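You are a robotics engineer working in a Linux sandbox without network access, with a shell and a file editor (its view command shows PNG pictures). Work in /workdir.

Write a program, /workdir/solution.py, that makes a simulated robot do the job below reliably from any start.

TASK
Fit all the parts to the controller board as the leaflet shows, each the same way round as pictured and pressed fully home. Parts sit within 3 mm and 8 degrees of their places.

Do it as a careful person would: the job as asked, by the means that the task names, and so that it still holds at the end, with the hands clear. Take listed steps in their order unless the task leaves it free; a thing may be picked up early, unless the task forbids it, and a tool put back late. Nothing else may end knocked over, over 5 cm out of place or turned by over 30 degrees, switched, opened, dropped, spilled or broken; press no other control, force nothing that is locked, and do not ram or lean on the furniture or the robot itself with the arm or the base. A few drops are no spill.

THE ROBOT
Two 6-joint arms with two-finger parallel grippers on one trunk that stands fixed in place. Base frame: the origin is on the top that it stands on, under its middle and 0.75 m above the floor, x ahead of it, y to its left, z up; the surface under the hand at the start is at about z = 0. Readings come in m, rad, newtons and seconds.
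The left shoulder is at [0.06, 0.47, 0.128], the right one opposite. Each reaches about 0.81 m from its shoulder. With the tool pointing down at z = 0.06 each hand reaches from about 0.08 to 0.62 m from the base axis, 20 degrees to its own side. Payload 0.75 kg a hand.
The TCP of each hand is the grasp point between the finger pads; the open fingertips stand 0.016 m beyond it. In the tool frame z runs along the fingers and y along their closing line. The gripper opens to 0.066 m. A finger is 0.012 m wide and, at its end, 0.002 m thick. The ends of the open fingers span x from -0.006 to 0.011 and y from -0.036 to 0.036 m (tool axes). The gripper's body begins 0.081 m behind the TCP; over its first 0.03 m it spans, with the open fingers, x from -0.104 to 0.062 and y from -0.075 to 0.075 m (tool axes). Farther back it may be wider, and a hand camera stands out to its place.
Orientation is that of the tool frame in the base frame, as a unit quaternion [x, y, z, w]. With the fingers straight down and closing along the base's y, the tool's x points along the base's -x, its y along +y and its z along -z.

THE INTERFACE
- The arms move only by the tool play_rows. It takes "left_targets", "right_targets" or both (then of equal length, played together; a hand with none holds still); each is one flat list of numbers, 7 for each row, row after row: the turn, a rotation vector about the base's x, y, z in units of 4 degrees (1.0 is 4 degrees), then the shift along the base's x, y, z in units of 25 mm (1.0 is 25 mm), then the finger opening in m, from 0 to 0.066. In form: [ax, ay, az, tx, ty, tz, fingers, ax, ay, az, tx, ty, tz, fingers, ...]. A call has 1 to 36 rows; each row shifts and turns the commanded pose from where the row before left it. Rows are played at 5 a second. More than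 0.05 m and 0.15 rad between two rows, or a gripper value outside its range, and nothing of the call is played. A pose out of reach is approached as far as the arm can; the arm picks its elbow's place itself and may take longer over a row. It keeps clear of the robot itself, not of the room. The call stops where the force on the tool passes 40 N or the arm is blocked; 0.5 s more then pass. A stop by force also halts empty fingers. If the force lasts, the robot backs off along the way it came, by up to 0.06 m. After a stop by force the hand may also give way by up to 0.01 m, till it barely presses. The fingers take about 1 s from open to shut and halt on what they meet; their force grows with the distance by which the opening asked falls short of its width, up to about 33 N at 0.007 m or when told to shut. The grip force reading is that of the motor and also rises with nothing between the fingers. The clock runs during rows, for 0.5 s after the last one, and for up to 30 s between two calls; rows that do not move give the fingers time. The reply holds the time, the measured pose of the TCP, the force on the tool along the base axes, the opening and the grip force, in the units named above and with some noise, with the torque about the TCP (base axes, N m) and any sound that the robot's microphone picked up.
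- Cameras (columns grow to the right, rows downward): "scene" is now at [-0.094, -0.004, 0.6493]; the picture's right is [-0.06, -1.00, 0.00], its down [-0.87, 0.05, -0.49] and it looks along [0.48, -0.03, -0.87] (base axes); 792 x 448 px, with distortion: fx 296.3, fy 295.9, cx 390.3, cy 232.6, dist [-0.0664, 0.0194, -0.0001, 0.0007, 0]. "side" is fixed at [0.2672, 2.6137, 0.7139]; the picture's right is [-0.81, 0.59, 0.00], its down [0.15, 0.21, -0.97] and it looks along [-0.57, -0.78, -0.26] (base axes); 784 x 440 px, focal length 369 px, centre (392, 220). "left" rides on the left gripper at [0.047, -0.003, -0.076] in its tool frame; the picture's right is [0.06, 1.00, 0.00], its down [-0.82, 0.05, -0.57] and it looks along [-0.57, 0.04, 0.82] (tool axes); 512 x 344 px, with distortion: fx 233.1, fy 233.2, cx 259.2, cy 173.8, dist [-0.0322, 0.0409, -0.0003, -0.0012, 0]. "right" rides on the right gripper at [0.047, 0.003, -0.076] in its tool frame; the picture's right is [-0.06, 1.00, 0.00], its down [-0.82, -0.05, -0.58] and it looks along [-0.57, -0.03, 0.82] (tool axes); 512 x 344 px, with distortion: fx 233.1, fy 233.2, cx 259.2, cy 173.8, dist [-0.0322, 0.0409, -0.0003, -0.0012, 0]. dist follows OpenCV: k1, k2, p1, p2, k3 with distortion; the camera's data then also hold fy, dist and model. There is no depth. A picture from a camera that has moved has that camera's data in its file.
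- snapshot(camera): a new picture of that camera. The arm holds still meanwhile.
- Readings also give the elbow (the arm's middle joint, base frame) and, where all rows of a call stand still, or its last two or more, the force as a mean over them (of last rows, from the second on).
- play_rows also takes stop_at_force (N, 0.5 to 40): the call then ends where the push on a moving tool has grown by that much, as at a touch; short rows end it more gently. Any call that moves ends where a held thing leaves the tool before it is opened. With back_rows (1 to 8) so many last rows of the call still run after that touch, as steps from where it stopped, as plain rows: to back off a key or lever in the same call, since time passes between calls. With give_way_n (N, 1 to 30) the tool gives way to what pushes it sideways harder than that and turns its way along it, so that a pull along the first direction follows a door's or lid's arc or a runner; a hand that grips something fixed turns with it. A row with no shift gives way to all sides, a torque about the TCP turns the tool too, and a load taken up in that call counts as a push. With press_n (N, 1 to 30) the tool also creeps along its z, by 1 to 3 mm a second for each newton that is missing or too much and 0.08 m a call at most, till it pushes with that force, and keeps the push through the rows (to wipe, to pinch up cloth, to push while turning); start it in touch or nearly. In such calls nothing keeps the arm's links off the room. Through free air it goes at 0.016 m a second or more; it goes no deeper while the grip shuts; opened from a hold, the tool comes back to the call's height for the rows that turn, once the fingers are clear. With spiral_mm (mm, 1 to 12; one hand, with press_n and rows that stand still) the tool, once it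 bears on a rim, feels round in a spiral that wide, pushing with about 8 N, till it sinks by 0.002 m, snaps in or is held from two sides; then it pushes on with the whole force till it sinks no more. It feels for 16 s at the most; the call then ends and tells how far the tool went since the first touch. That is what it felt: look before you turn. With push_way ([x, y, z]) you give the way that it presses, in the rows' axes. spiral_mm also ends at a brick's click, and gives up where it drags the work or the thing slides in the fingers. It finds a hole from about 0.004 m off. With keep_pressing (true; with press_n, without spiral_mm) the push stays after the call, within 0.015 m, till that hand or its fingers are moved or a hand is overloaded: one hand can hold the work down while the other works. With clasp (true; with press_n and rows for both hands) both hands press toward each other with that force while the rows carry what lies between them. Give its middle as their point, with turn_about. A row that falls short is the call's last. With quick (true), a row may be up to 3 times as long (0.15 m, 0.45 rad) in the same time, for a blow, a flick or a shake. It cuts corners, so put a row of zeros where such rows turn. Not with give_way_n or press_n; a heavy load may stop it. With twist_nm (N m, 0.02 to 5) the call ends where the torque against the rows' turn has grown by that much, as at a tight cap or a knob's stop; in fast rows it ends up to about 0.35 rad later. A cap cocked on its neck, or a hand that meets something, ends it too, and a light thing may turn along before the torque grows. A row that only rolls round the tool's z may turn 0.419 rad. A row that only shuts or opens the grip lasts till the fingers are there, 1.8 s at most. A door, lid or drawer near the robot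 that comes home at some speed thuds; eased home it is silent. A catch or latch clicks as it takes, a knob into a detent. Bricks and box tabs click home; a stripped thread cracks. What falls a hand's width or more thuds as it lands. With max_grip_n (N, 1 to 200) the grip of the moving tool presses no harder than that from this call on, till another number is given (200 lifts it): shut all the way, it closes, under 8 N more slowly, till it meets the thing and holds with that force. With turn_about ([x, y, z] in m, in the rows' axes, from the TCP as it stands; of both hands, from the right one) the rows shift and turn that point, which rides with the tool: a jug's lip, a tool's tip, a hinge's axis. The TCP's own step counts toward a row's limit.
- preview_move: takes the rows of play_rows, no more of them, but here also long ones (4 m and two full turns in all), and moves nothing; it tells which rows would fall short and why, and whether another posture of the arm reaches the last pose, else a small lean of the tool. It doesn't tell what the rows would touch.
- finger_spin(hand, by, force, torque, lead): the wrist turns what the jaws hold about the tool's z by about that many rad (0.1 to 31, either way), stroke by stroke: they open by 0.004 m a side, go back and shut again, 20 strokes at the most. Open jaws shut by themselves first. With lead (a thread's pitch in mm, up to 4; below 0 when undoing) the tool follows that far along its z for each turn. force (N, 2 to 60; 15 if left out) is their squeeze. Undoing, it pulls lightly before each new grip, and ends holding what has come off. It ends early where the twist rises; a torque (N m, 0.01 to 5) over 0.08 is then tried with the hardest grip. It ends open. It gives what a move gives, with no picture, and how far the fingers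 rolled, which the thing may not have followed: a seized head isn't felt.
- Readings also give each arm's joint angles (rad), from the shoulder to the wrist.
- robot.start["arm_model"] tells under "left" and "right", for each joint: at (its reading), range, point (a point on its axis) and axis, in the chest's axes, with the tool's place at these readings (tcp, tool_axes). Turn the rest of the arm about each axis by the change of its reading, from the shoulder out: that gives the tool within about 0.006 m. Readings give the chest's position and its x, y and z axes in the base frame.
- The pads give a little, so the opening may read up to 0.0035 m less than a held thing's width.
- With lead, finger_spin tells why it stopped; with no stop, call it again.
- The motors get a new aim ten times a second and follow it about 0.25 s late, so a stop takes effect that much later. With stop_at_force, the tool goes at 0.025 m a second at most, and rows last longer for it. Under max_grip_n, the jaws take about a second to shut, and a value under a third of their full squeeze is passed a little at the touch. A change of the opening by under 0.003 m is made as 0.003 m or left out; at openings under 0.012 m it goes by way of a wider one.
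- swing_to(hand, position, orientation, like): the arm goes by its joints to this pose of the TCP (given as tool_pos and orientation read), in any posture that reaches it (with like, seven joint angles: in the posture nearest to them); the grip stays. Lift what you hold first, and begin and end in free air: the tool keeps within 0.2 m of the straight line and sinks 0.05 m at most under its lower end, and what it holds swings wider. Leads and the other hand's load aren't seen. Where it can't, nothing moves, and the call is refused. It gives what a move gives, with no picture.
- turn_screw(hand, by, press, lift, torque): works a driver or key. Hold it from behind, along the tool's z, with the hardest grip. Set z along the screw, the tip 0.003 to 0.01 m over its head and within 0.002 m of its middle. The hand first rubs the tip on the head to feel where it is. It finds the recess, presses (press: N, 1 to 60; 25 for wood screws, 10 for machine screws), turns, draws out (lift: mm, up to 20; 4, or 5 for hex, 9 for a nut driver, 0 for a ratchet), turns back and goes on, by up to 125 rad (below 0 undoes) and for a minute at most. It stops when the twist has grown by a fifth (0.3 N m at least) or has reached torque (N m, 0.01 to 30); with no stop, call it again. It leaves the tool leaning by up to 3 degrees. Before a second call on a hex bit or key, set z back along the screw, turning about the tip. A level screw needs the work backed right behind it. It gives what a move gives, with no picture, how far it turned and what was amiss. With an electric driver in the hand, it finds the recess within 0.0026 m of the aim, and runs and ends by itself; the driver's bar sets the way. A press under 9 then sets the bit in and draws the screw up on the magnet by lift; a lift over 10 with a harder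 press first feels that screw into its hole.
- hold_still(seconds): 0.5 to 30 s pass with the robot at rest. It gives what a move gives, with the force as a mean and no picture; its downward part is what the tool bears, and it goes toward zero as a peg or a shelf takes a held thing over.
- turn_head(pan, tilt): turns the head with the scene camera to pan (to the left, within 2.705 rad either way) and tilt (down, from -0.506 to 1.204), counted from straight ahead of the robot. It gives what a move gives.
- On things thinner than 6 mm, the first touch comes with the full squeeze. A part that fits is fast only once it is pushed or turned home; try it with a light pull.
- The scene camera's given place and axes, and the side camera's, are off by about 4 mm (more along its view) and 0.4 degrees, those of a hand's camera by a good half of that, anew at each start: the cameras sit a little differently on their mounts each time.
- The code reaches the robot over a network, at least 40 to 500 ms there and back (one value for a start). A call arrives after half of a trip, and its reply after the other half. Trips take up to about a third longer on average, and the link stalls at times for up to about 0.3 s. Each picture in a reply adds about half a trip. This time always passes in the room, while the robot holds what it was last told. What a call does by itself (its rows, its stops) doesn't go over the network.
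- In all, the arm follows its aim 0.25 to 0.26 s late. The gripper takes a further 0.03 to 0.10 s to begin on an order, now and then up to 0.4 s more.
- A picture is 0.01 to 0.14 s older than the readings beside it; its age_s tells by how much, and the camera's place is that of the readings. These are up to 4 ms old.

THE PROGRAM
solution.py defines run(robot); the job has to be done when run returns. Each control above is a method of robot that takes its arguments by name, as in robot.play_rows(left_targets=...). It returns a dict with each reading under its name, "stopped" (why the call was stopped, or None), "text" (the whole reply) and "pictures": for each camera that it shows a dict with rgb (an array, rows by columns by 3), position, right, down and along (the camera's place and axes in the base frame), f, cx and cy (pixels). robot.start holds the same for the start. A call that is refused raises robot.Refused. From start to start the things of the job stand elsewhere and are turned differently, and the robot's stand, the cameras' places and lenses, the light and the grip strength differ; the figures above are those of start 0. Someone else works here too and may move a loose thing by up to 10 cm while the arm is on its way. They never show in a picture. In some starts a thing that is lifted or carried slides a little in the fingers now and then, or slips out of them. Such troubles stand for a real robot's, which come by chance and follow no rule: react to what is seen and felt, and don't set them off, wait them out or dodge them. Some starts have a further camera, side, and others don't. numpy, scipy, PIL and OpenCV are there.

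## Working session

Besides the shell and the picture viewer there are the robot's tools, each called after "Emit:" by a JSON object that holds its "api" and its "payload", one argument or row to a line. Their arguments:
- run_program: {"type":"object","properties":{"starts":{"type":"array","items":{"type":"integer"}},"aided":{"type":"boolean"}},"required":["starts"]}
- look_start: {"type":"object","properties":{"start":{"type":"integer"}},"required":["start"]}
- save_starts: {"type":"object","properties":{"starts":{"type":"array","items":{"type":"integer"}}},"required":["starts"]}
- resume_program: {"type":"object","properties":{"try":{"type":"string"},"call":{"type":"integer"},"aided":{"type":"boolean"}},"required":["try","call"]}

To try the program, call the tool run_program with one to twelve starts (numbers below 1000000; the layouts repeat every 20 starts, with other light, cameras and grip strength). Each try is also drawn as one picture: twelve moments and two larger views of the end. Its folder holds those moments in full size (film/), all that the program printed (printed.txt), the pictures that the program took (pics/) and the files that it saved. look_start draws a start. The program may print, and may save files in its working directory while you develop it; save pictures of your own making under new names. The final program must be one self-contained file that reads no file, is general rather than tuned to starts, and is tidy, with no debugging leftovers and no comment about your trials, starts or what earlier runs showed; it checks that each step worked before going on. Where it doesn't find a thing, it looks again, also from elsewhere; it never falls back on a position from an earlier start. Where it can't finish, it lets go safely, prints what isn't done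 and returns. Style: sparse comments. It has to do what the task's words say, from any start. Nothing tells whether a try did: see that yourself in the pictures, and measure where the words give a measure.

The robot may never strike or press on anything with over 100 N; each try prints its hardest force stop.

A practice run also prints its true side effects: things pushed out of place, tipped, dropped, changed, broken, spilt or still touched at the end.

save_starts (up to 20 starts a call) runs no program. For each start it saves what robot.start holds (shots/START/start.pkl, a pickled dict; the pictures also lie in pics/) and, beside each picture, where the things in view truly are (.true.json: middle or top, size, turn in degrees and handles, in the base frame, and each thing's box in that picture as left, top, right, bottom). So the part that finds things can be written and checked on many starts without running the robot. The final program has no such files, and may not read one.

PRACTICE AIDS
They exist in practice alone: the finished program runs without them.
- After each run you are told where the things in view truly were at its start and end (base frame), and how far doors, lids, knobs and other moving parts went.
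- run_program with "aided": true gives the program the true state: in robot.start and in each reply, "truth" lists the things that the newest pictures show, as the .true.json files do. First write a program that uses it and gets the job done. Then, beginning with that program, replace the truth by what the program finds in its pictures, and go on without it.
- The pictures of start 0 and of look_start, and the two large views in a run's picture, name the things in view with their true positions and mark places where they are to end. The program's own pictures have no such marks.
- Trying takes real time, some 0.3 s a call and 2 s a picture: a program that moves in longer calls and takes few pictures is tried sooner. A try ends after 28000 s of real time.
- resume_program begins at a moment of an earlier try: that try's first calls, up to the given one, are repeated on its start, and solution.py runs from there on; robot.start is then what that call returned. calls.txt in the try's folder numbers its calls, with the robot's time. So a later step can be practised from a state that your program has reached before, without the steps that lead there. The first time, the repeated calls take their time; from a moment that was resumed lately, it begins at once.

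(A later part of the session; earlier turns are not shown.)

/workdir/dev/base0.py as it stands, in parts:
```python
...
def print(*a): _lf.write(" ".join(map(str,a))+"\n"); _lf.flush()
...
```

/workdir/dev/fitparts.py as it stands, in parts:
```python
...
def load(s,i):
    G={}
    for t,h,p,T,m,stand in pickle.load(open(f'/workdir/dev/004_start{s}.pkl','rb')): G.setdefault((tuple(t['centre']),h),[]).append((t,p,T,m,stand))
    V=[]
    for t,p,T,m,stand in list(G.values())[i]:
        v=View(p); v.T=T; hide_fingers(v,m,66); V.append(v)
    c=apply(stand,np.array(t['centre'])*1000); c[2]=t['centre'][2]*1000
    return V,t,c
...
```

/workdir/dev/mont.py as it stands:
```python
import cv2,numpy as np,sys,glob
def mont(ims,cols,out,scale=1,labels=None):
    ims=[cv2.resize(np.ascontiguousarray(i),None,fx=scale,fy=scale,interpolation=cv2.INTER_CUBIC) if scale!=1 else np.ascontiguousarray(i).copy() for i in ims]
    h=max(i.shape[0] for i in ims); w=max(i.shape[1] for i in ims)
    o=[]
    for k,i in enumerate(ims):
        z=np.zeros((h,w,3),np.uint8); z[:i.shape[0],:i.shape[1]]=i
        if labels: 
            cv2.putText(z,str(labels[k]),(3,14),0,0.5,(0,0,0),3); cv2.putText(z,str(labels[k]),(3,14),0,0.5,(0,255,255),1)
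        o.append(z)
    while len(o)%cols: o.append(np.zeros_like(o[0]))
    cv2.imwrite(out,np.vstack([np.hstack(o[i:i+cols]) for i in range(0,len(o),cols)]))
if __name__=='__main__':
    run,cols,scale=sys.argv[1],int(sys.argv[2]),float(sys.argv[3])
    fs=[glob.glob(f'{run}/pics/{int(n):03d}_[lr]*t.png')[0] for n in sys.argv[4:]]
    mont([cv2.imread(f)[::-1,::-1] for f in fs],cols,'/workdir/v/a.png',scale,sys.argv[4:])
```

```bash
cd /workdir && cat src/f_arm.py dev/devhead.py dev/lib.py dev/mk.sh
```

```text
# ---------------------------------------------------------------- the arms

SHOULDER = dict(left=np.array([60, 470, 128.0]), right=np.array([60, -470, 128.0]))
AXES = np.array([EZ, EY, EY, EZ, EY, EZ])
LINKS = np.array([(0, 0, 0), (59.5, 0, 300), (0, 0, 300), (0, 0, 0), (0, 0, 0), (0, 0, 199.7)])
LOWEST = np.array([-3.05, -1.815, 0.035, -3.05, -1.83, -3.05])
HIGHEST = np.array([3.05, 1.22, 3.107, 3.05, 2.2, 3.05])


def forward(side, q):
    """The tool's pose in the base frame, and its turn and shift for a turn of each joint."""
    R, p, axes, points = np.eye(3), SHOULDER[side], [], []
    for axis, angle, link in zip(AXES, q, LINKS):
        axes.append(R @ axis)
        points.append(p)
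        R = R @ turn(axis * angle)
        p = p + R @ link
    return pose(R, p), np.c_[axes, np.cross(axes, p - np.array(points))].T


def inverse(side, T):
    """Joint angles for a pose in the base frame, with the elbow up and the wrist bent down."""
    w = T[:3, 3] - LINKS[5, 2] * T[:3, 2] - SHOULDER[side]
    upper, fore, kink = norm(LINKS[1]), LINKS[2, 2], np.arctan2(LINKS[1, 0], LINKS[1, 2])
    c = (w @ w - upper ** 2 - fore ** 2) / (2 * upper * fore)
    if abs(c) > 1:
        return None
    bend, waist = np.arccos(c), np.arctan2(w[1], w[0])
    lean = np.arctan2(norm(w[:2]), w[2]) - np.arctan2(fore * np.sin(bend), upper + fore * np.cos(bend)) - kink
    M = (turn(EZ * waist) @ turn(EY * (lean + bend + kink))).T @ T[:3, :3]
    return np.array([waist, lean, bend + kink, np.arctan2(M[1, 2], M[0, 2]),
                     np.arccos(M[2, 2].clip(-1, 1)), np.arctan2(M[2, 1], -M[2, 0])])


def nearest_angles(side, T, q):
    for _ in range(3):
        at, J = forward(side, q)
        W = np.array([200, 200, 200, 1, 1, 1.0])
        q = q + np.linalg.solve((J.T * W ** 2) @ J + np.eye(6), (J.T * W ** 2) @ gap(T, at))
    return q


# The finger on the tool's +y side, with y counted from half the opening.
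TIP = np.array([3.3, 0, 15.8])
WEDGE = np.array([(-1.55, 0.1, 15.8), (8.2, 0.1, 15.8), (8.2, 1.9, 15.8), (-23.6, 6.15, -45), (15.35, 17.7, -20),
                  (-29.5, 7.8, -62), (22, 32, -52), (-25, 36, -62), (26, 5, -45)])
KNUCKLE = np.array([(x, y, z) for y in (7, 32) for x, z in ((28, -50), (32, -54), (33.5, -59), (33, -70), (-27, -70))])
OUTLINE = [(3, 0, np.linspace(0, 0.95, 16)), (0, 1, np.linspace(0.25, 0.75, 4)), (2, 4, np.linspace(0.06, 1, 10))]


def both_fingers(points, opening):
    return [(points + EY * opening / 2) * (1, s, 1) for s in (-1, 1)]


def hide_fingers(view, mount, opening):
    covered = np.zeros_like(view.clear)
    for points in both_fingers(WEDGE, opening) + both_fingers(KNUCKLE, opening):
        hull = cv2.convexHull(np.rint(view.pixel(apply(inv(mount), points))).astype(np.int32))
        cv2.fillConvexPoly(covered, hull, 1)
    view.clear = view.clear & (1 - cv2.dilate(covered, np.ones((3, 3), np.uint8)))


def measure_mount(shots, nominal):
    """Where the camera sits on the gripper, from the fingers' outline in (view, opening) pairs."""
    P = np.vstack([WEDGE[a] + t[:, None] * (WEDGE[b] - WEDGE[a]) for a, b, t in OUTLINE])
    Q = np.vstack([WEDGE[a] + (t[:, None] - 0.001) * (WEDGE[b] - WEDGE[a]) for a, b, t in OUTLINE])
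    mount, prior = nominal, stiffness(0.2, 2.0)
    for reach in (18, 12, 7, 4, 3, 3):
        H, g = prior.copy(), prior @ gap(nominal, mount)
        steps = np.arange(-reach - 2, reach + 2.1, 0.5)
        for view, opening in shots:
            for s, p, q in zip((-1, 1), both_fingers(P, opening), both_fingers(Q, opening)):
                c = apply(inv(mount), p)
                uv = view.pixel(c)
                outward = s * unit(view.pixel(apply(inv(mount), q)) - uv) @ [[0, 1], [-1, 0]]
                grey = view.sample(uv[:, None] + outward[:, None] * steps[:, None]).mean(2)
                dark = np.minimum.accumulate(grey[:, ::-1], axis=1)[:, ::-1] ** 0.5
                rise = (dark[:, 4:] - dark[:, :-4]) * (grey[:, :-4] < np.median(grey[:, 0]) + 40)
                n, k = np.arange(len(p)), rise[:, 2:-2].argmax(1) + 2
                peak = np.stack([(grey[n, k + j + 4] - grey[n, k + j]).clip(1e-3) for j in range(-2, 3)], 1)
                miss = steps[k + 2] + peak @ np.arange(-1, 1.1, 0.5) / peak.sum(1)
                w = (rise[n, k] > 0.8) * view.shows(uv) / (1 + (miss / (0.4 * reach)) ** 2) / (0.2 * reach) ** 2
                m = outward * view.f / c[:, 2:]
                slope = np.c_[m, -np.sum(m * c[:, :2], 1) / c[:, 2]] @ mount[:3, :3].T
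                J = np.c_[np.cross(slope, p - mount[:3, 3]), -slope]
                H += J.T @ (J * w[:, None])
                g += J.T @ (w * miss)
        mount = nudge(mount, np.linalg.solve(H, g))
    return mount


class Rig:
    """Where the robot stands and how its joints misread, learned from located pictures."""
    SPREAD = np.r_[[2.5 * DEG] * 6, [0.25 * DEG] * 3, [0.7] * 3, [0.7] * 3, [0.3 * DEG] * 2]

    def __init__(self):
        self.first = rot(EZ, 90) @ shift(-330)
        self.spread = np.r_[0.1 * DEG, 0.1 * DEG, 20 * DEG, 150, 150, 1.0, self.SPREAD, self.SPREAD]
        self.x = np.zeros(len(self.spread))
        self.covariance = np.diag(self.spread ** 2)
        self.sightings = []

    @staticmethod
    def slots(side):
        return 6 + len(Rig.SPREAD) * (side == "right") + np.arange(len(Rig.SPREAD))

    @property
    def stand(self):
        """The base frame as seen from the board."""
        return nudge(self.first, self.x[:6])

    def model(self, side, q):
        """The tool's true pose for joint readings q, and how it depends on the unknowns."""
        slots, stand = self.slots(side), self.stand
        x = self.x[slots]
        load = forward(side, q)[1][5, 1:3] / 200 + (2.2, 1.0)
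        T, J = forward(side, q + x[:6] + np.r_[0, x[15:] * load, 0, 0, 0])
        T = stand @ shift(*x[12:15]) @ T @ pose(turn(x[6:9]), x[9:12])
        A, B = np.kron(np.eye(2), stand[:3, :3]), np.kron(np.eye(2), T[:3, :3])
        D = np.zeros((6, len(self.x)))
        D[:, :6] = np.eye(6)
        D[3:, :3] = np.cross(np.eye(3), T[:3, 3] - stand[:3, 3]).T
        D[:, slots] = np.c_[A @ J, B, A[:, 3:], A @ J[:, 1:3] * load]
        return T, D

    def learn(self, side, q, T, information):
        noise = np.linalg.inv(information + stiffness(20, 200)) + np.linalg.inv(stiffness(0.15, 0.6))
        self.sightings.append([side, q, T, np.linalg.inv(noise)])
        self.sightings = self.sightings[:20] + self.sightings[20:][-60:]
        for _ in range(3 if len(self.sightings) < 12 else 1):
            H, g = np.diag(self.spread ** -2.0), -self.x / self.spread ** 2
            for s, angles, seen, W in self.sightings:
                at, D = self.model(s, angles)
                miss = gap(seen, at)
                w = 1 if len(self.sightings) < 12 else 1 / (1 + miss @ W @ miss / 30)
                H += w * D.T @ W @ D
                g += w * D.T @ W @ miss
            self.covariance = np.linalg.inv(H)
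            self.x += self.covariance @ g

    def doubt(self, side, q):
        D = self.model(side, q)[1]
        return D @ self.covariance @ D.T + np.linalg.inv(stiffness(0.2, 0.9))


def hand_pose(point, yaw, lean):
    """The tool with its fingertips' middle at a point.

    At yaw 0 the camera is on the robot's side; a positive lean tips the hand toward the camera.
    """
    return shift(*point) @ rot(EZ, 90 + yaw) @ rot(EY, 180 - lean) @ shift(*-TIP)


class Hand:
    """One arm with its gripper and camera."""

    def __init__(self, robot, rig, side):
        self.robot, self.rig, self.side = robot, rig, side
        self.opening, self.lag, self.drift, self.seen_at = 66.0, np.zeros(6), np.zeros(6), np.zeros(6)
        self.note(robot.start)
        view = View(robot.start["pictures"][side])
        self.told_mount = inv(forward(side, self.q)[0]) @ view.read
        self.mount = measure_mount([(view, self.width)], self.told_mount)

    def note(self, reply):
        side = self.side
        a, s = reply[side + "_joint angles"], 1 if side == "right" else -1
        q = np.array([s * a[0], a[1], a[3], s * a[4], a[5], s * a[6]])
        read = pose(Rotation.from_quat(reply[side + "_orientation"]).as_matrix(), 1000 * np.array(reply[side + "_tool_pos"]))
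        T, J = forward(side, q)
        A = J.T * np.array([1000, 1000, 1000, 10, 10, 10]) ** 2
        self.q = q + np.linalg.solve(A @ J + np.eye(6) * 1600 ** 2, A @ gap(read, T))
        self.width, self.squeeze = 1000 * reply[side + "_opening"], reply[side + "_grasp_force"]
        self.force = self.rig.stand[:3, :3] @ reply[side + "_force"]

    def pose_at(self, q):
        near = np.exp(-np.sum((q - self.seen_at) ** 2) / 0.5 ** 2)
        return nudge(self.rig.model(self.side, q)[0], near * self.drift)

    @property
    def tool(self):
        return self.pose_at(self.q)

    def angles(self, T):
        """The joint readings at which the tool truly has the pose T, or None."""
        wanted = inv(self.rig.stand) @ T
        q = inverse(self.side, wanted)
        for _ in range(3):
            if q is not None:
                q = inverse(self.side, forward(self.side, q)[0] @ inv(self.pose_at(q)) @ T)
        return q

    def band(self, q):
        """How far each joint's aim has to lead it before it slides."""
        reach = abs(forward(self.side, q)[1][5, 1]) / 500
        return np.array([1.5 + 1.0 * reach, 1.0 + 13 * reach ** 2, 6, 3.2, 3.5, 2.5]) / 1000

    def play(self, aims, openings=None, **options):
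        """Lead the arm's aim through joint angles, one to a row."""
        aims = [self.q + self.lag] + list(aims)
        poses = [forward(self.side, q)[0] for q in aims]
        openings = [self.opening] * len(poses[1:]) if openings is None else openings
        rows = [np.r_[gap(B, A) / np.repeat([4 * DEG, 25], 3), o / 1000] for A, B, o in zip(poses, poses[1:], openings)]
        for first in range(0, len(rows), 36):
            reply = self.robot.play_rows(**{self.side + "_targets": np.ravel(rows[first:first + 36]).tolist()}, **options)
            if reply["stopped"]:
                break
        self.note(reply)
        self.opening, band = openings[-1], self.band(self.q)
        self.lag = (aims[-1] - self.q).clip(-band, band)
        return reply

    def go(self, *poses, step=30, still=1, **options):
        """Move through poses, each leg straight, and lead each joint by its friction at the end."""
        path, T, q = [], self.tool, self.q
        for goal in poses:
            end = self.angles(goal)
            for n in range(1, 99):
                leg = [self.angles(pose(self.pose_at(q + t * (end - q))[:3, :3], T[:3, 3] + t * (goal - T)[:3, 3]))
                       for t in np.arange(1, n) / n] + [end]
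                marks = [forward(self.side, a)[0] for a in [q] + leg]
                steps = np.array([gap(B, A) for A, B in zip(marks, marks[1:])])
                if np.linalg.norm(steps[:, :3], axis=1).max() < 0.11 and np.linalg.norm(steps[:, 3:], axis=1).max() < step:
                    break
            path, T, q = path + leg, goal, end
        lag, band, aims = self.lag, self.band(q), []
        for a, b in zip([self.q] + path, path):
            share = np.abs((b - a) / 0.0012).clip(0, 1) ** 2
            lag = (1 - share) * lag + share * np.sign(b - a) * band
            aims.append(b + lag)
        return self.play(aims + aims[-1:] * still, **options)

    def grip(self, opening, **options):
        return self.play([self.q + self.lag], [opening], **options)

    def look(self, bodies, fixed=(0, 1)):
        """Take a picture and place its camera by the things of known place in it."""
        view = View(self.robot.snapshot(camera=self.side)["pictures"][self.side])
        hide_fingers(view, self.mount, self.width)
        self.q = nearest_angles(self.side, view.read @ inv(self.told_mount), self.q)
        T, doubt = self.rig.model(self.side, self.q)[0], self.rig.doubt(self.side, self.q)
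        spread = np.sqrt(np.diag(doubt))
        pixels = 300 * (norm(spread[:3]) + norm(spread[3:]) / 150)
        view.T = T @ self.mount
        if norm(spread[3:]) > 60:
            T = find_kit(view) @ T
            view.T, doubt = T @ self.mount, np.linalg.inv(stiffness(4, 25))
        fit = locate(view, bodies, fixed, T, np.linalg.inv(doubt), int(min(pixels, 25)))
        view.located = fit.quality > 0.35 and fit.support > 25
        if view.located:
            self.rig.learn(self.side, self.q, fit.T, fit.information)
            self.seen_at, self.drift = self.q, gap(fit.T, self.rig.model(self.side, self.q)[0])
        view.T, view.fit = self.tool @ self.mount, fit
        return view


import pickle,time,os
_lf=open("log.txt","w"); _t0=time.time()
np.set_printoptions(precision=2,suppress=True,linewidth=200)
def log(*a): _lf.write('%5.0f '%(time.time()-_t0)+" ".join(('%.2f'%x if isinstance(x,float) else str(x)) for x in a)+"\n"); _lf.flush()
S6=np.array([57.3]*3+[1]*3)
class Spy:
    def __init__(s,r): s.r=r; s.start=r.start; s.Refused=r.Refused; s.n=0; s.truth={}; s.all=[]; s.see(r.start)
    def see(s,r):
        s.last=r
        if r.get('truth'): s.now=r['truth']; s.all=r['truth']+s.all[:300]
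    def __getattr__(s,name):
        def f(**k):
            r=getattr(s.r,name)(**k); s.n+=1; s.see(r)
            t=r.get('text','')
            if r.get('stopped') or 'sound' in t or 'heard' in t: log('  call',s.n,name,'STOP',r.get('stopped'),[l for l in t.split('\n') if not l.startswith(('left_','right_','chest','head','time'))])
            return r
        return f
def overlay(v,bodies,chosen,s=2,crop=None,gamma=.8):
    im=(255*(cv2.resize(v.rgb,None,fx=s,fy=s,interpolation=cv2.INTER_CUBIC).clip(0,255)/255)**gamma).astype(np.uint8)[...,::-1].copy()
    if chosen:
        E=Edges(v,bodies,chosen,learn=True,most=3000)
        if E.count:
            tg,w=E.match(E.P,2); uv=v.project(E.P); w=w*np.exp(-(tg-np.sum(uv*E.normal,1))**2)
            for i,u in enumerate(uv): cv2.circle(im,tuple(((u+.5)*s*16-8).astype(int)),10,(0,255,255) if w[i]>.15 else (255,0,255),-1,cv2.LINE_AA,4)
    if crop is not None:
        u=(v.project(np.array(crop[0],float))+.5)*s; im=cv2.getRectSubPix(im,(int(crop[1]*s),)*2,tuple(map(float,u)))
    return im[::-1,::-1]
def show(tag,v,bodies,chosen,at,size=130,s=3):
    os.makedirs('dbg',exist_ok=True); cv2.imwrite(f'dbg/{tag}.jpg',overlay(v,bodies,chosen,s,(at,size)))
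def save_state(name,rig,hands,**more):
    pickle.dump((rig.__dict__,{h.side:{k:v for k,v in h.__dict__.items() if k not in('robot','rig')} for h in hands},more),open(name,'wb'))
def load_state(name,robot):
    r,hs,more=pickle.load(open(name,'rb')); rig=Rig(); rig.__dict__.update(r); H={}
    for s,d in hs.items(): h=Hand.__new__(Hand); h.__dict__.update(d); h.robot,h.rig=robot,rig; H[s]=h
    return rig,H,more
K0=[(KIT,np.eye(4)),(BOARD,np.eye(4))]
def calibrate(rig,H,sides):
    for side in sides:
        h=H[side]; s=1 if side=='right' else -1
        for p,yaw,lean in[((40*s,-10,190),0,-15),((60*s,-20,130),40*s,-10),((50*s,-20,90),-50*s,10),((40*s,-20,100),10*s,30),((160*s,-20,100),0,0)]:
            h.go(hand_pose(p,yaw,lean),step=40); v=h.look(K0); log('cal',side,'q %.2f'%v.fit.quality,v.located,h.drift*S6,'miss',gap(h.tool,hand_pose(p,yaw,lean))*S6)
def truth_part(robot,rig,name,label,near=None,flip=1):
    c=[t for t in robot.all if t['name']==label]
    if near is not None: c.sort(key=lambda t:norm(np.array(t['centre'][:2])-near))
    t=c[0]; p=apply(rig.stand,np.array(t['centre'])*1000); p[2]=t['centre'][2]*1000
    R=rot(EZ,t['yaw']+90)@rot(EX,flip*t['tilt'])
    return shift(*p)@R@shift(*-SHAPES[name].centre)
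def refit(views,name,T,deg=8,mm=5,reaches=(12,9,6,4,3,2,2)):
    sh=SHAPES[name]; C=T@shift(*sh.centre); f=Fit(views,K0+[(sh,T)],[1],C,stiffness(deg,mm),reaches); return f.T@shift(*-sh.centre),f
def servo(h,T,n=3,tol=.6,**k):
    for i in range(n):
        h.go(T,**k); e=gap(h.tool@shift(*TIP),T@shift(*TIP)); log('   servo',e*S6)
        if norm(e[3:])<tol: break
def inhand(h,name,G,tag=None,deg=(1.5,4,1.5),mm=(1.5,.5,1.5),reaches=(6,4,3,2,2)):
    sh=SHAPES[name]; v=h.look(K0+[(sh,h.tool@G)]); T=h.tool@G; C=h.tool@shift(*TIP)
    f=Fit([v],K0+[(sh,T)],[1],C,stiffness(np.array(deg),np.array(mm),C[:3,:3]),reaches); T=f.T@inv(C)@T; G2=inv(h.tool)@T
    if tag: show(tag,v,K0+[(sh,T)],[0,1],T[:3,3])
    return G2,T,f,v
import sys,pickle,glob,time,json; sys.path.insert(0,'/workdir/dev')
for f in sorted(glob.glob('/workdir/src/*.py')): exec(compile(open(f).read(),f,'exec'))
from mont import mont
np.set_printoptions(precision=2,suppress=True,linewidth=170)
def tp(r,h): return pose(Rotation.from_quat(r[h+'_orientation']).as_matrix(),np.array(r[h+'_tool_pos'])*1000)
def overlay(v,bodies,chosen,s=2,crop=None,mask=False,gamma=1):
    im=(255*(cv2.resize(v.rgb,None,fx=s,fy=s,interpolation=cv2.INTER_CUBIC).clip(0,255)/255)**gamma).astype(np.uint8)[...,::-1].copy()
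    if mask: im[cv2.resize(v.clear,None,fx=s,fy=s,interpolation=cv2.INTER_NEAREST)==0,2]=160
    if chosen:
        E=Edges(v,bodies,chosen,learn=True,most=3000)
        if E.count:
            tg,w=E.match(E.P,2); uv=v.project(E.P); w=w*np.exp(-(tg-np.sum(uv*E.normal,1))**2)
            for i,u in enumerate(uv): cv2.circle(im,tuple(((u+.5)*s*16-8).astype(int)),12,(0,255,255) if w[i]>.15 else (255,0,255),-1,cv2.LINE_AA,4)
    if crop is not None:
        u=(v.project(np.array(crop[0],float))+.5)*s; im=cv2.getRectSubPix(im,(int(crop[1]*s),)*2,tuple(map(float,u)))
    return im[::-1,::-1]
FM=pickle.load(open('/workdir/dev/finger.pkl','rb'))[3]
def replay(run,pics,verbose=True,opening=66):
    """pics: list of (hand,picture); returns located views"""
    st={h:json.load(open(f'{run}/pics/000_{h}.json')) for h in FM}
    for h in st: st[h]['rgb']=cv2.imread(f'{run}/pics/000_{h}.png')[...,::-1]
    mount={h:measure_mount([(View(st[h]),66)],FM[h]) for h in FM}
    rig=Rig(); out=[]; B=[(KIT,np.eye(4))]; n={h:0 for h in FM}
    for h,p in pics:
        t0=time.time(); v=View(p); hide_fingers(v,mount[h],opening); R=v.read@inv(FM[h]); q=inverse(h,R)
        T,_=rig.model(h,q); C=rig.doubt(h,q); T0=T; v.T=T@mount[h]
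        sd=np.sqrt(np.diag(C)); px=233*(norm(sd[:3])+norm(sd[3:])/150)
        if px>30: G=find_kit(v); T=G@T; v.T=T@mount[h]; f=locate(v,B,[0],T,stiffness(4,25),14)
        else: f=locate(v,B,[0],T,np.linalg.inv(C),int(px*1.3))
        ok=f.quality>.35 and f.support>40
        if ok: rig.learn(h,q,f.T,f.information)
        if verbose: print(h,'px %.1f q %.2f sup %.0f n %d'%(px,f.quality,f.support,f.count),gap(f.T,T0)*[57,57,57,1,1,1],'%.2fs'%(time.time()-t0),'' if ok else 'REJ')
        v.fit,v.q,v.h,v.ok,v.mount=f,q,h,ok,mount[h]; out.append(v)
    return out,rig
def jq(r,h):
    a=r[h+'_joint angles']; s=1 if h=='right' else -1; return np.array([s*a[0],a[1],a[3],s*a[4],a[5],s*a[6]])
def fineq(r,h):
    q0=jq(r,h); T,J=forward(h,q0); W=np.array([1/.001]*3+[10]*3)**2
    return q0+np.linalg.solve((J.T*W)@J+np.eye(6)/.0006**2,(J.T*W)@gap(tp(r,h),T))
def torque(r,h,q):
    J=forward(h,q)[1]; return -(J[:3].T@np.array(r[h+'_ft_torque'])+J[3:].T@np.array(r[h+'_force'])/1000)
def plot(x,ys,title='',size=(300,240),line=False):
    W,H=size; im=np.full((H,W,3),255,np.uint8); x=np.asarray(x,float); ys=np.atleast_2d(np.asarray(ys,float))
    x0,x1,y0,y1=x.min(),x.max()+1e-9,ys.min(),ys.max()+1e-9
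    X=lambda a:35+(a-x0)/(x1-x0)*(W-42); Y=lambda a:H-18-(a-y0)/(y1-y0)*(H-38)
    if y0<0<y1: cv2.line(im,(35,int(Y(0))),(W,int(Y(0))),(200,200,200))
    if x0<0<x1: cv2.line(im,(int(X(0)),18),(int(X(0)),H-18),(200,200,200))
    for y,c in zip(ys,[(200,0,0),(0,0,220),(0,150,0),(0,140,200),(150,0,150),(0,0,0)]):
        P=np.c_[X(x),Y(y)].astype(int)
        for i,p in enumerate(P): cv2.circle(im,tuple(p),2,c if line or len(ys)>1 else (255-i*255//len(P),0,i*255//len(P)),-1)
        if line: cv2.polylines(im,[P.astype(np.int32)],False,c,1,cv2.LINE_AA)
    for t,p in[(title,(35,12)),('%.3g'%y1,(0,28)),('%.3g'%y0,(0,H-20)),('%.3g'%x0,(35,H-4)),('%.3g'%x1,(W-40,H-4))]: cv2.putText(im,t,p,0,.4,(0,0,0),1,cv2.LINE_AA)
    return im
#!/bin/sh
cd /workdir; cat src/*.py dev/devhead.py "$@" > solution.py; python3 -m py_compile solution.py
```

View /workdir/start0/pics/000_scene.png

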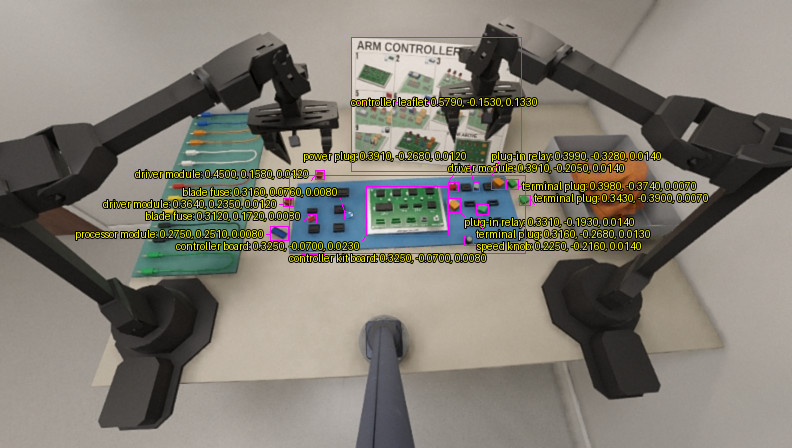

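```bash
cd /workdir && cat dev/exp_survey.py dev/exp_a.py dev/mont.py dev/dbg.py; ls shots shots/0 shots/0/pics 2>/dev/null | head -50; python3 - <<'E'
import json,glob
f=glob.glob('/workdir/shots/0/**/*scene*.true.json',recursive=True)
print(f)
t=json.load(open(f[0]))
for x in t if isinstance(t,list) else t['things']: print(x)
E
```

```text
SURVEY=[((40,-10,190),0,-15),((50,30,120),35,-12),((60,-30,110),-50,10),((30,-120,90),15,25),((150,-60,110),-20,-20),((170,60,120),0,-15),((280,70,120),-15,-12),((290,-20,120),10,-20),((260,-110,100),45,5),((200,-30,100),-70,15)]
def run(robot):
    robot=Spy(robot); rig=Rig(); H={s:Hand(robot,rig,s) for s in('left','right')}; out=[]
    park=lambda s: rig.stand@shift(200,340*s,170)@rot(EY,180)
    H['left'].go(park(1),step=45)
    for side,s in(('right',1),('left',-1)):
        h=H[side]
        for (x,y,z),yaw,lean in SURVEY:
            T=hand_pose((x*s,y,z),yaw*s,lean); q=h.angles(T)
            if q is None: log('unreachable',x,y,z); continue
            h.go(T,step=45); v=h.look(K0); log(side,'q %.2f sup %.0f'%(v.fit.quality,v.fit.support),v.located,h.drift*S6,'miss',gap(h.tool,T)*S6,q)
            out.append((side,robot.last['pictures'][side],v.T,h.mount,h.width,h.q,v.located,robot.now))
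        if s==1: h.go(park(-1),step=45)
    pickle.dump((out,rig.__dict__),open('survey.pkl','wb'))
def run(robot):
    robot=Spy(robot); rig=Rig(); H={s:Hand(robot,rig,s) for s in('left','right')}
    H['left'].go(hand_pose((-380,-130,170),0,0),step=40)
    calibrate(rig,H,['right']); h=H['right']; name='processor'; sh=SHAPES[name]
    T=truth_part(robot,rig,name,'processor module'); V=[]
    yaw=wrap(heading(T[:3,0])+90); log('yaw',yaw)
    yaw=wrap(yaw+180) if abs(yaw)>90 else yaw
    for dz,dy in((70,30),(35,0)):
        h.go(hand_pose(T[:3,3]+[0,0,dz],yaw+dy,0)); V.append(h.look(K0+[(sh,T)])); T,f=refit(V,name,T); log('part',f.quality,T[:3,3],T[2,:3])
    show('part',V[-1],K0+[(sh,T)],[0,1],T[:3,3])
    yaw=wrap(heading(T[:3,0])+90); yaw=wrap(yaw+180) if abs(yaw)>90 else yaw
    g=apply(T,[0,0,1.2]); h.grip(32); servo(h,hand_pose(g+[0,0,14],yaw,0)); v=h.look(K0+[(sh,T)]); T,f=refit([v],name,T,1,.5,(3,2,2)); g=apply(T,[0,0,1.2])
    servo(h,hand_pose(g,yaw,0),step=8); G=inv(h.tool)@T
    h.grip(0); log('width',h.width,h.squeeze); G1,T1,f,v=inhand(h,name,G,'held0'); log('held',f.quality,gap(G1,G)*S6)
    h.go(lifted(h.tool,50)); G2,T2,f,v=inhand(h,name,G1,'held1'); log('held',f.quality,gap(G2,G1)*S6,h.width); G=G2
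    S=seat(PLACES[0]); h.go(lifted(S,25)@inv(G)); 
    for i,z in enumerate((12,9,8,8)):
        h.go(lifted(S,z)@inv(G),step=8); G2,T,f,v=inhand(h,name,G,f'hover{i}',(.5,1,.5),(.5,.3,.5),(3,2,2)); log('hover',robot.n,f.quality,v.fit.quality,'dG',gap(G2,G)*S6,'part',gap(T,S)*S6); G=G2
    save_state('state.pkl',rig,H.values(),G=G); log('saved',robot.n)
    for k,off in enumerate([(2.5,2.5),(0,2),(0,1.3),(0,.7),(0,0)]):
        P=shift(*off)@S
        servo(h,lifted(P,7.5)@inv(G),n=4,tol=.4,step=8)
        for z in(5,3,1):
            h.go(lifted(P,z)@inv(G),step=8); G2,T,f,v=inhand(h,name,G,f'try{k}_{z}',(.5,1,.5),(.5,.3,.5),(3,2,2)); log('try',off,z,'dG',gap(G2,G)*S6,'part',gap(T,S)*S6,'F',h.force); G=G2
        h.go(lifted(P,9)@inv(G),step=8)
import cv2,numpy as np,sys,glob
def mont(ims,cols,out,scale=1,labels=None):
    ims=[cv2.resize(np.ascontiguousarray(i),None,fx=scale,fy=scale,interpolation=cv2.INTER_CUBIC) if scale!=1 else np.ascontiguousarray(i).copy() for i in ims]
    h=max(i.shape[0] for i in ims); w=max(i.shape[1] for i in ims)
    o=[]
    for k,i in enumerate(ims):
        z=np.zeros((h,w,3),np.uint8); z[:i.shape[0],:i.shape[1]]=i
        if labels: 
            cv2.putText(z,str(labels[k]),(3,14),0,0.5,(0,0,0),3); cv2.putText(z,str(labels[k]),(3,14),0,0.5,(0,255,255),1)
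        o.append(z)
    while len(o)%cols: o.append(np.zeros_like(o[0]))
    cv2.imwrite(out,np.vstack([np.hstack(o[i:i+cols]) for i in range(0,len(o),cols)]))
if __name__=='__main__':
    run,cols,scale=sys.argv[1],int(sys.argv[2]),float(sys.argv[3])
    fs=[glob.glob(f'{run}/pics/{int(n):03d}_[lr]*t.png')[0] for n in sys.argv[4:]]
    mont([cv2.imread(f)[::-1,::-1] for f in fs],cols,'/workdir/v/a.png',scale,sys.argv[4:])
import sys,glob,cv2; sys.path.insert(0,'/workdir/dev')
from mont import mont
run=sorted(glob.glob('/workdir/runs/*'+sys.argv[1]+'*'))[-1]; fs=[f for p in sys.argv[3:] for f in sorted(glob.glob(f'{run}/dbg/{p}.jpg'))]
mont([cv2.imread(f) for f in fs],int(sys.argv[2]),'/workdir/v/a.png',1,[f.split('/')[-1][:-4] for f in fs])
shots:
0
1
10
11
12
13
14
15
16
17
18
19
2
3
4
5
6
7
8
9

shots/0:
pics
start.pkl

shots/0/pics:
000_left.json
000_left.png
000_left.true.json
000_right.json
000_right.png
000_right.true.json
000_scene.json
000_scene.png
000_scene.true.json
000_side.json
000_side.png
000_side.true.json
['/workdir/shots/0/pics/000_scene.true.json']
{'name': 'processor module', 'centre': [0.275, 0.251, 0.008], 'size': [0.044, 0.018, 0.016], 'yaw': 58.0, 'tilt': 180, 'foot_top_z': [0.0, 0.016], 'box': [270, 226, 288, 240]}
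{'name': 'driver module', 'centre': [0.391, -0.205, 0.014], 'size': [0.02, 0.015, 0.023], 'yaw': -174.0, 'tilt': 95, 'foot_top_z': [0.005, 0.022], 'box': [448, 182, 458, 191]}
{'name': 'driver module', 'centre': [0.364, 0.235, 0.012], 'size': [0.02, 0.015, 0.023], 'yaw': 78.0, 'tilt': 180, 'foot_top_z': [0.0, 0.023], 'box': [283, 198, 293, 206]}
{'name': 'driver module', 'centre': [0.45, 0.158, 0.012], 'size': [0.02, 0.015, 0.023], 'yaw': 78.0, 'tilt': 180, 'foot_top_z': [0.0, 0.023], 'box': [315, 170, 324, 179]}
{'name': 'plug-in relay', 'centre': [0.331, -0.193, 0.014], 'size': [0.02, 0.016, 0.032], 'yaw': -53.0, 'tilt': 90, 'foot_top_z': [0.006, 0.022], 'box': [447, 198, 460, 212]}
{'name': 'plug-in relay', 'centre': [0.399, -0.328, 0.014], 'size': [0.02, 0.016, 0.032], 'yaw': -55.0, 'tilt': 90, 'foot_top_z': [0.006, 0.022], 'box': [491, 177, 505, 189]}
{'name': 'blade fuse', 'centre': [0.312, 0.172, 0.008], 'size': [0.019, 0.005, 0.019], 'yaw': -61.0, 'tilt': 90, 'foot_top_z': [0.006, 0.011], 'box': [307, 214, 316, 223]}
{'name': 'blade fuse', 'centre': [0.316, 0.076, 0.008], 'size': [0.019, 0.005, 0.019], 'yaw': -145.0, 'tilt': 90, 'foot_top_z': [0.006, 0.011], 'box': [344, 211, 353, 219]}
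{'name': 'terminal plug', 'centre': [0.343, -0.39, 0.007], 'size': [0.021, 0.014, 0.022], 'yaw': -67.0, 'tilt': 90, 'foot_top_z': [0.0, 0.014], 'box': [519, 195, 530, 205]}
{'name': 'terminal plug', 'centre': [0.398, -0.374, 0.007], 'size': [0.021, 0.014, 0.022], 'yaw': -156.0, 'tilt': 90, 'foot_top_z': [0.0, 0.014], 'box': [506, 179, 518, 189]}
{'name': 'terminal plug', 'centre': [0.316, -0.268, 0.013], 'size': [0.021, 0.014, 0.022], 'yaw': -36.0, 'tilt': 90, 'foot_top_z': [0.006, 0.02], 'box': [476, 204, 488, 214]}
{'name': 'power plug', 'centre': [0.391, -0.268, 0.012], 'size': [0.011, 0.014, 0.022], 'yaw': -21.0, 'tilt': 90, 'foot_top_z': [0.006, 0.017], 'box': [473, 182, 479, 191]}
{'name': 'speed knob', 'centre': [0.225, -0.216, 0.014], 'size': [0.017, 0.017, 0.016], 'yaw': 58.0, 'tilt': 0, 'foot_top_z': [0.006, 0.022], 'box': [464, 235, 473, 245]}
{'name': 'controller board', 'centre': [0.325, -0.07, 0.023], 'size': [0.2, 0.14, 0.033], 'yaw': -90.0, 'tilt': 0, 'foot_top_z': [0.006, 0.039], 'box': [366, 186, 448, 235]}
{'name': 'controller leaflet', 'centre': [0.579, -0.153, 0.133], 'size': [0.42, 0.193, 0.265], 'yaw': -99.0, 'tilt': 0, 'foot_top_z': [0.0, 0.265], 'box': [351, 37, 521, 171]}
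{'name': 'controller kit board', 'centre': [0.325, -0.07, 0.008], 'size': [0.58, 0.21, 0.016], 'yaw': -90.0, 'tilt': 0, 'foot_top_z': [0.0, 0.016], 'box': [289, 175, 525, 253]}
```

```bash
cd /workdir && python3 - <<'E'
import json,glob,numpy as np
for s in range(20):
    t=json.load(open(f'/workdir/shots/{s}/pics/000_scene.true.json'))
    kit=[x for x in t if x['name']=='controller kit board'][0]
    o=[]
    for x in t:
        if x['name'].startswith('controller'): continue
        X=-(x['centre'][1]-kit['centre'][1])*1000; Y=(x['centre'][0]-kit['centre'][0])*1000
        o.append('%s(%d,%d,z%d,t%d)'%({'processor module':'P','driver module':'D','plug-in relay':'R','blade fuse':'F','terminal plug':'T','power plug':'W','speed knob':'K'}[x['name']],X,Y,x['centre'][2]*1000,x['tilt']))
    print(s,kit['centre'][1],' '.join(o))
E
```

```text
Traceback (most recent call last):
  File "<stdin>", line 4, in <module>
TypeError: string indices must be integers, not 'str'
```

```bash
cd /workdir && cat > dev/layouts.py <<'E'
import json,glob,numpy as np
SH={'processor module':'P','driver module':'D','plug-in relay':'R','blade fuse':'F','terminal plug':'T','power plug':'W','speed knob':'K'}
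for s in range(20):
    t=json.load(open(f'/workdir/shots/{s}/pics/000_scene.true.json'))
    if not isinstance(t,list): t=t['things']
    kit=[x for x in t if x['name']=='controller kit board'][0]
    o=[]
    for x in t:
        if x['name'] not in SH: continue
        X=-(x['centre'][1]-kit['centre'][1])*1000; Y=(x['centre'][0]-kit['centre'][0])*1000
        o.append('%s(%d,%d,z%d,t%d)'%(SH[x['name']],X,Y,x['centre'][2]*1000,x['tilt']))
    print(s,kit['centre'][1],' '.join(o))
E
python3 dev/layouts.py
```

```text
0 -0.07 P(-321,-49,z8,t180) D(134,66,z14,t95) D(-305,38,z12,t180) D(-228,125,z12,t180) R(123,6,z14,t90) R(258,74,z14,t90) F(-242,-13,z8,t90) F(-146,-9,z8,t90) T(320,18,z7,t90) T(304,73,z7,t90) T(198,-9,z13,t90) W(198,66,z12,t90) K(146,-100,z14,t0)
1 -0.07 P(-236,81,z14,t0) D(-194,-4,z14,t95) D(150,23,z14,t95) D(-262,21,z14,t95) R(-5,94,z14,t90) R(283,-42,z14,t90) F(-302,26,z2,t90) F(-296,88,z5,t107) T(109,96,z13,t90) T(124,-45,z13,t90) T(316,-24,z7,t90) W(307,68,z6,t90) K(125,-104,z14,t0)
2 -0.07 P(-330,20,z8,t0) D(-140,100,z14,t95) D(-325,-48,z8,t95) D(-21,128,z12,t180) R(-138,10,z14,t90) R(142,-45,z14,t90) F(-308,-15,z2,t90) F(-276,80,z8,t90) T(261,-23,z13,t90) T(168,97,z13,t90) T(172,38,z13,t90) W(131,65,z12,t90) K(178,-81,z14,t0)
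3 0.03 P(-313,48,z8,t0) D(-134,19,z14,t95) D(-333,-11,z12,t180) D(-321,97,z10,t94) R(134,72,z14,t90) R(-72,93,z14,t90) F(-170,-21,z8,t90) F(-227,91,z8,t90) T(212,83,z13,t90) T(325,73,z7,t90) T(134,-11,z13,t90) W(278,90,z12,t90) K(-107,-102,z14,t0)
4 -0.07 P(-199,94,z14,t0) D(-211,46,z14,t95) D(-131,20,z14,t95) D(-341,-29,z12,t180) R(127,52,z14,t90) R(59,97,z14,t90) F(-122,-47,z8,t90) F(-283,-44,z8,t90) T(218,-27,z13,t90) T(308,86,z7,t90) T(206,32,z13,t90) W(262,8,z12,t90)
5 -0.07 P(133,-16,z14,t0) D(41,93,z14,t95) D(-129,9,z14,t95) D(-310,25,z12,t180) R(252,-22,z14,t90) R(192,-5,z14,t90) F(-319,53,z2,t90) F(-329,-27,z2,t90) T(305,71,z7,t90) T(262,22,z13,t90) T(164,92,z13,t90) W(327,17,z6,t90)
6 -0.07 P(-242,99,z14,t0) D(-186,-23,z14,t95) D(-311,71,z8,t95) D(-298,-42,z10,t75) R(275,-49,z14,t90) R(285,-4,z14,t90) F(-160,90,z8,t90) F(-176,35,z8,t90) T(263,54,z13,t90) T(303,69,z8,t95) T(161,90,z13,t90) W(234,88,z12,t90)
7 -0.07 P(-323,-30,z8,t180) D(-313,-74,z12,t180) D(142,-24,z14,t95) D(-199,-48,z14,t95) R(283,93,z14,t90) R(270,-15,z14,t90) F(-99,97,z8,t90) F(-206,57,z8,t90) T(43,93,z13,t90) T(186,83,z13,t90) T(316,-43,z7,t90) W(125,88,z12,t90)
8 -0.07 P(-328,64,z8,t0) D(-137,12,z14,t95) D(-108,94,z14,t95) D(-301,-14,z10,t83) R(201,64,z14,t90) R(283,69,z14,t90) F(-193,-12,z8,t90) F(-129,56,z8,t90) T(205,-21,z13,t90) T(322,-42,z7,t90) T(139,-14,z13,t90) W(264,-36,z12,t90) K(-59,-99,z14,t0)
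9 0.03 P(-265,1,z16,t8) D(-199,2,z14,t95) D(-325,21,z12,t180) D(-127,45,z14,t95) R(150,93,z14,t90) R(280,-8,z14,t90) F(-333,94,z2,t90) T(334,-14,z7,t90) T(325,83,z7,t90) T(-120,97,z13,t90) W(123,27,z12,t90)
10 -0.07 P(-133,-11,z14,t0) D(-320,61,z10,t94) D(-170,-45,z22,t0) D(-321,7,z12,t180) R(261,-53,z14,t90) R(200,18,z14,t90) F(-121,30,z8,t90) F(-220,49,z8,t90) T(269,28,z13,t90) T(137,60,z13,t90) T(213,-26,z13,t90) W(314,78,z6,t90)
11 -0.02 P(-136,98,z14,t0) D(-331,40,z12,t180) D(-40,98,z14,t95) R(212,95,z14,t90) R(131,-27,z14,t90) F(-263,4,z8,t90) F(-201,95,z8,t90) T(288,37,z13,t90) T(263,-44,z13,t90) T(192,-13,z13,t90) W(176,30,z12,t90)
12 0.03 P(-170,62,z18,t0) D(-359,-10,z12,t180) D(-275,44,z14,t95) D(-192,28,z14,t95) R(8,98,z14,t90) R(269,-54,z14,t90) F(-331,76,z2,t90) F(-127,94,z8,t90) T(-130,-42,z13,t90) T(281,1,z13,t90) T(324,-3,z7,t90) W(213,-55,z12,t90) K(23,-118,z8,t0)
13 -0.02 P(-156,98,z14,t0) D(-95,93,z14,t95) D(-126,20,z14,t95) D(-313,-59,z12,t180) R(256,65,z14,t90) R(96,101,z14,t90) F(-245,-22,z8,t90) F(-283,98,z8,t90) T(161,25,z13,t90) T(323,91,z7,t90) W(331,9,z6,t90)
14 0.03 P(-322,-41,z8,t180) D(-178,92,z14,t95) D(-281,49,z14,t95) D(-225,-15,z14,t95) R(261,19,z14,t90) R(152,97,z14,t90) F(-201,-33,z8,t90) F(-316,53,z2,t90) T(204,88,z13,t90) T(304,-24,z8,t95) T(313,43,z7,t90) W(132,-23,z12,t90)
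15 -0.07 P(-272,6,z14,t0) D(-180,-47,z23,t3) D(-227,79,z14,t95) D(-321,52,z8,t95) R(324,-2,z8,t90) R(133,13,z14,t90) F(-126,56,z8,t90) F(-121,-25,z8,t90) T(168,83,z13,t90) T(330,-50,z7,t90) W(297,44,z6,t90)
16 -0.02 P(-328,-70,z8,t180) D(-208,7,z14,t95) D(-313,56,z12,t180) D(-7,91,z14,t95) R(273,63,z14,t90) R(326,99,z8,t90) F(-139,95,z8,t90) F(-221,91,z8,t90) T(192,-11,z13,t90) T(305,-51,z7,t90) T(139,22,z13,t90) W(261,-9,z12,t90) K(173,-102,z14,t0)
17 0.03 P(-225,41,z16,t15) D(-285,-23,z14,t95) D(-316,33,z10,t120) D(-349,74,z12,t180) R(326,-8,z8,t90) F(-140,8,z8,t90) F(-53,86,z8,t90) T(149,-30,z13,t90) T(258,-35,z13,t90) W(300,40,z6,t90)
18 0.03 P(-264,53,z14,t0) D(-170,8,z22,t0) D(-350,81,z12,t180) D(-204,-4,z14,t95) R(127,27,z14,t90) R(209,86,z14,t90) F(-131,22,z8,t90) F(-147,91,z8,t90) T(12,89,z13,t90) T(286,72,z13,t90) T(277,-17,z13,t90) W(323,-30,z6,t90) K(168,-98,z14,t0)
19 -0.07 P(-315,65,z8,t0) D(-209,-6,z14,t95) D(-212,32,z14,t95) D(-210,89,z14,t95) R(-89,98,z14,t90) R(285,73,z14,t90) F(-330,-29,z2,t90) F(-159,98,z8,t90) T(313,-38,z7,t90) T(138,46,z13,t90) T(272,34,z13,t90) W(331,63,z6,t90) K(161,-121,z8,t90)
```

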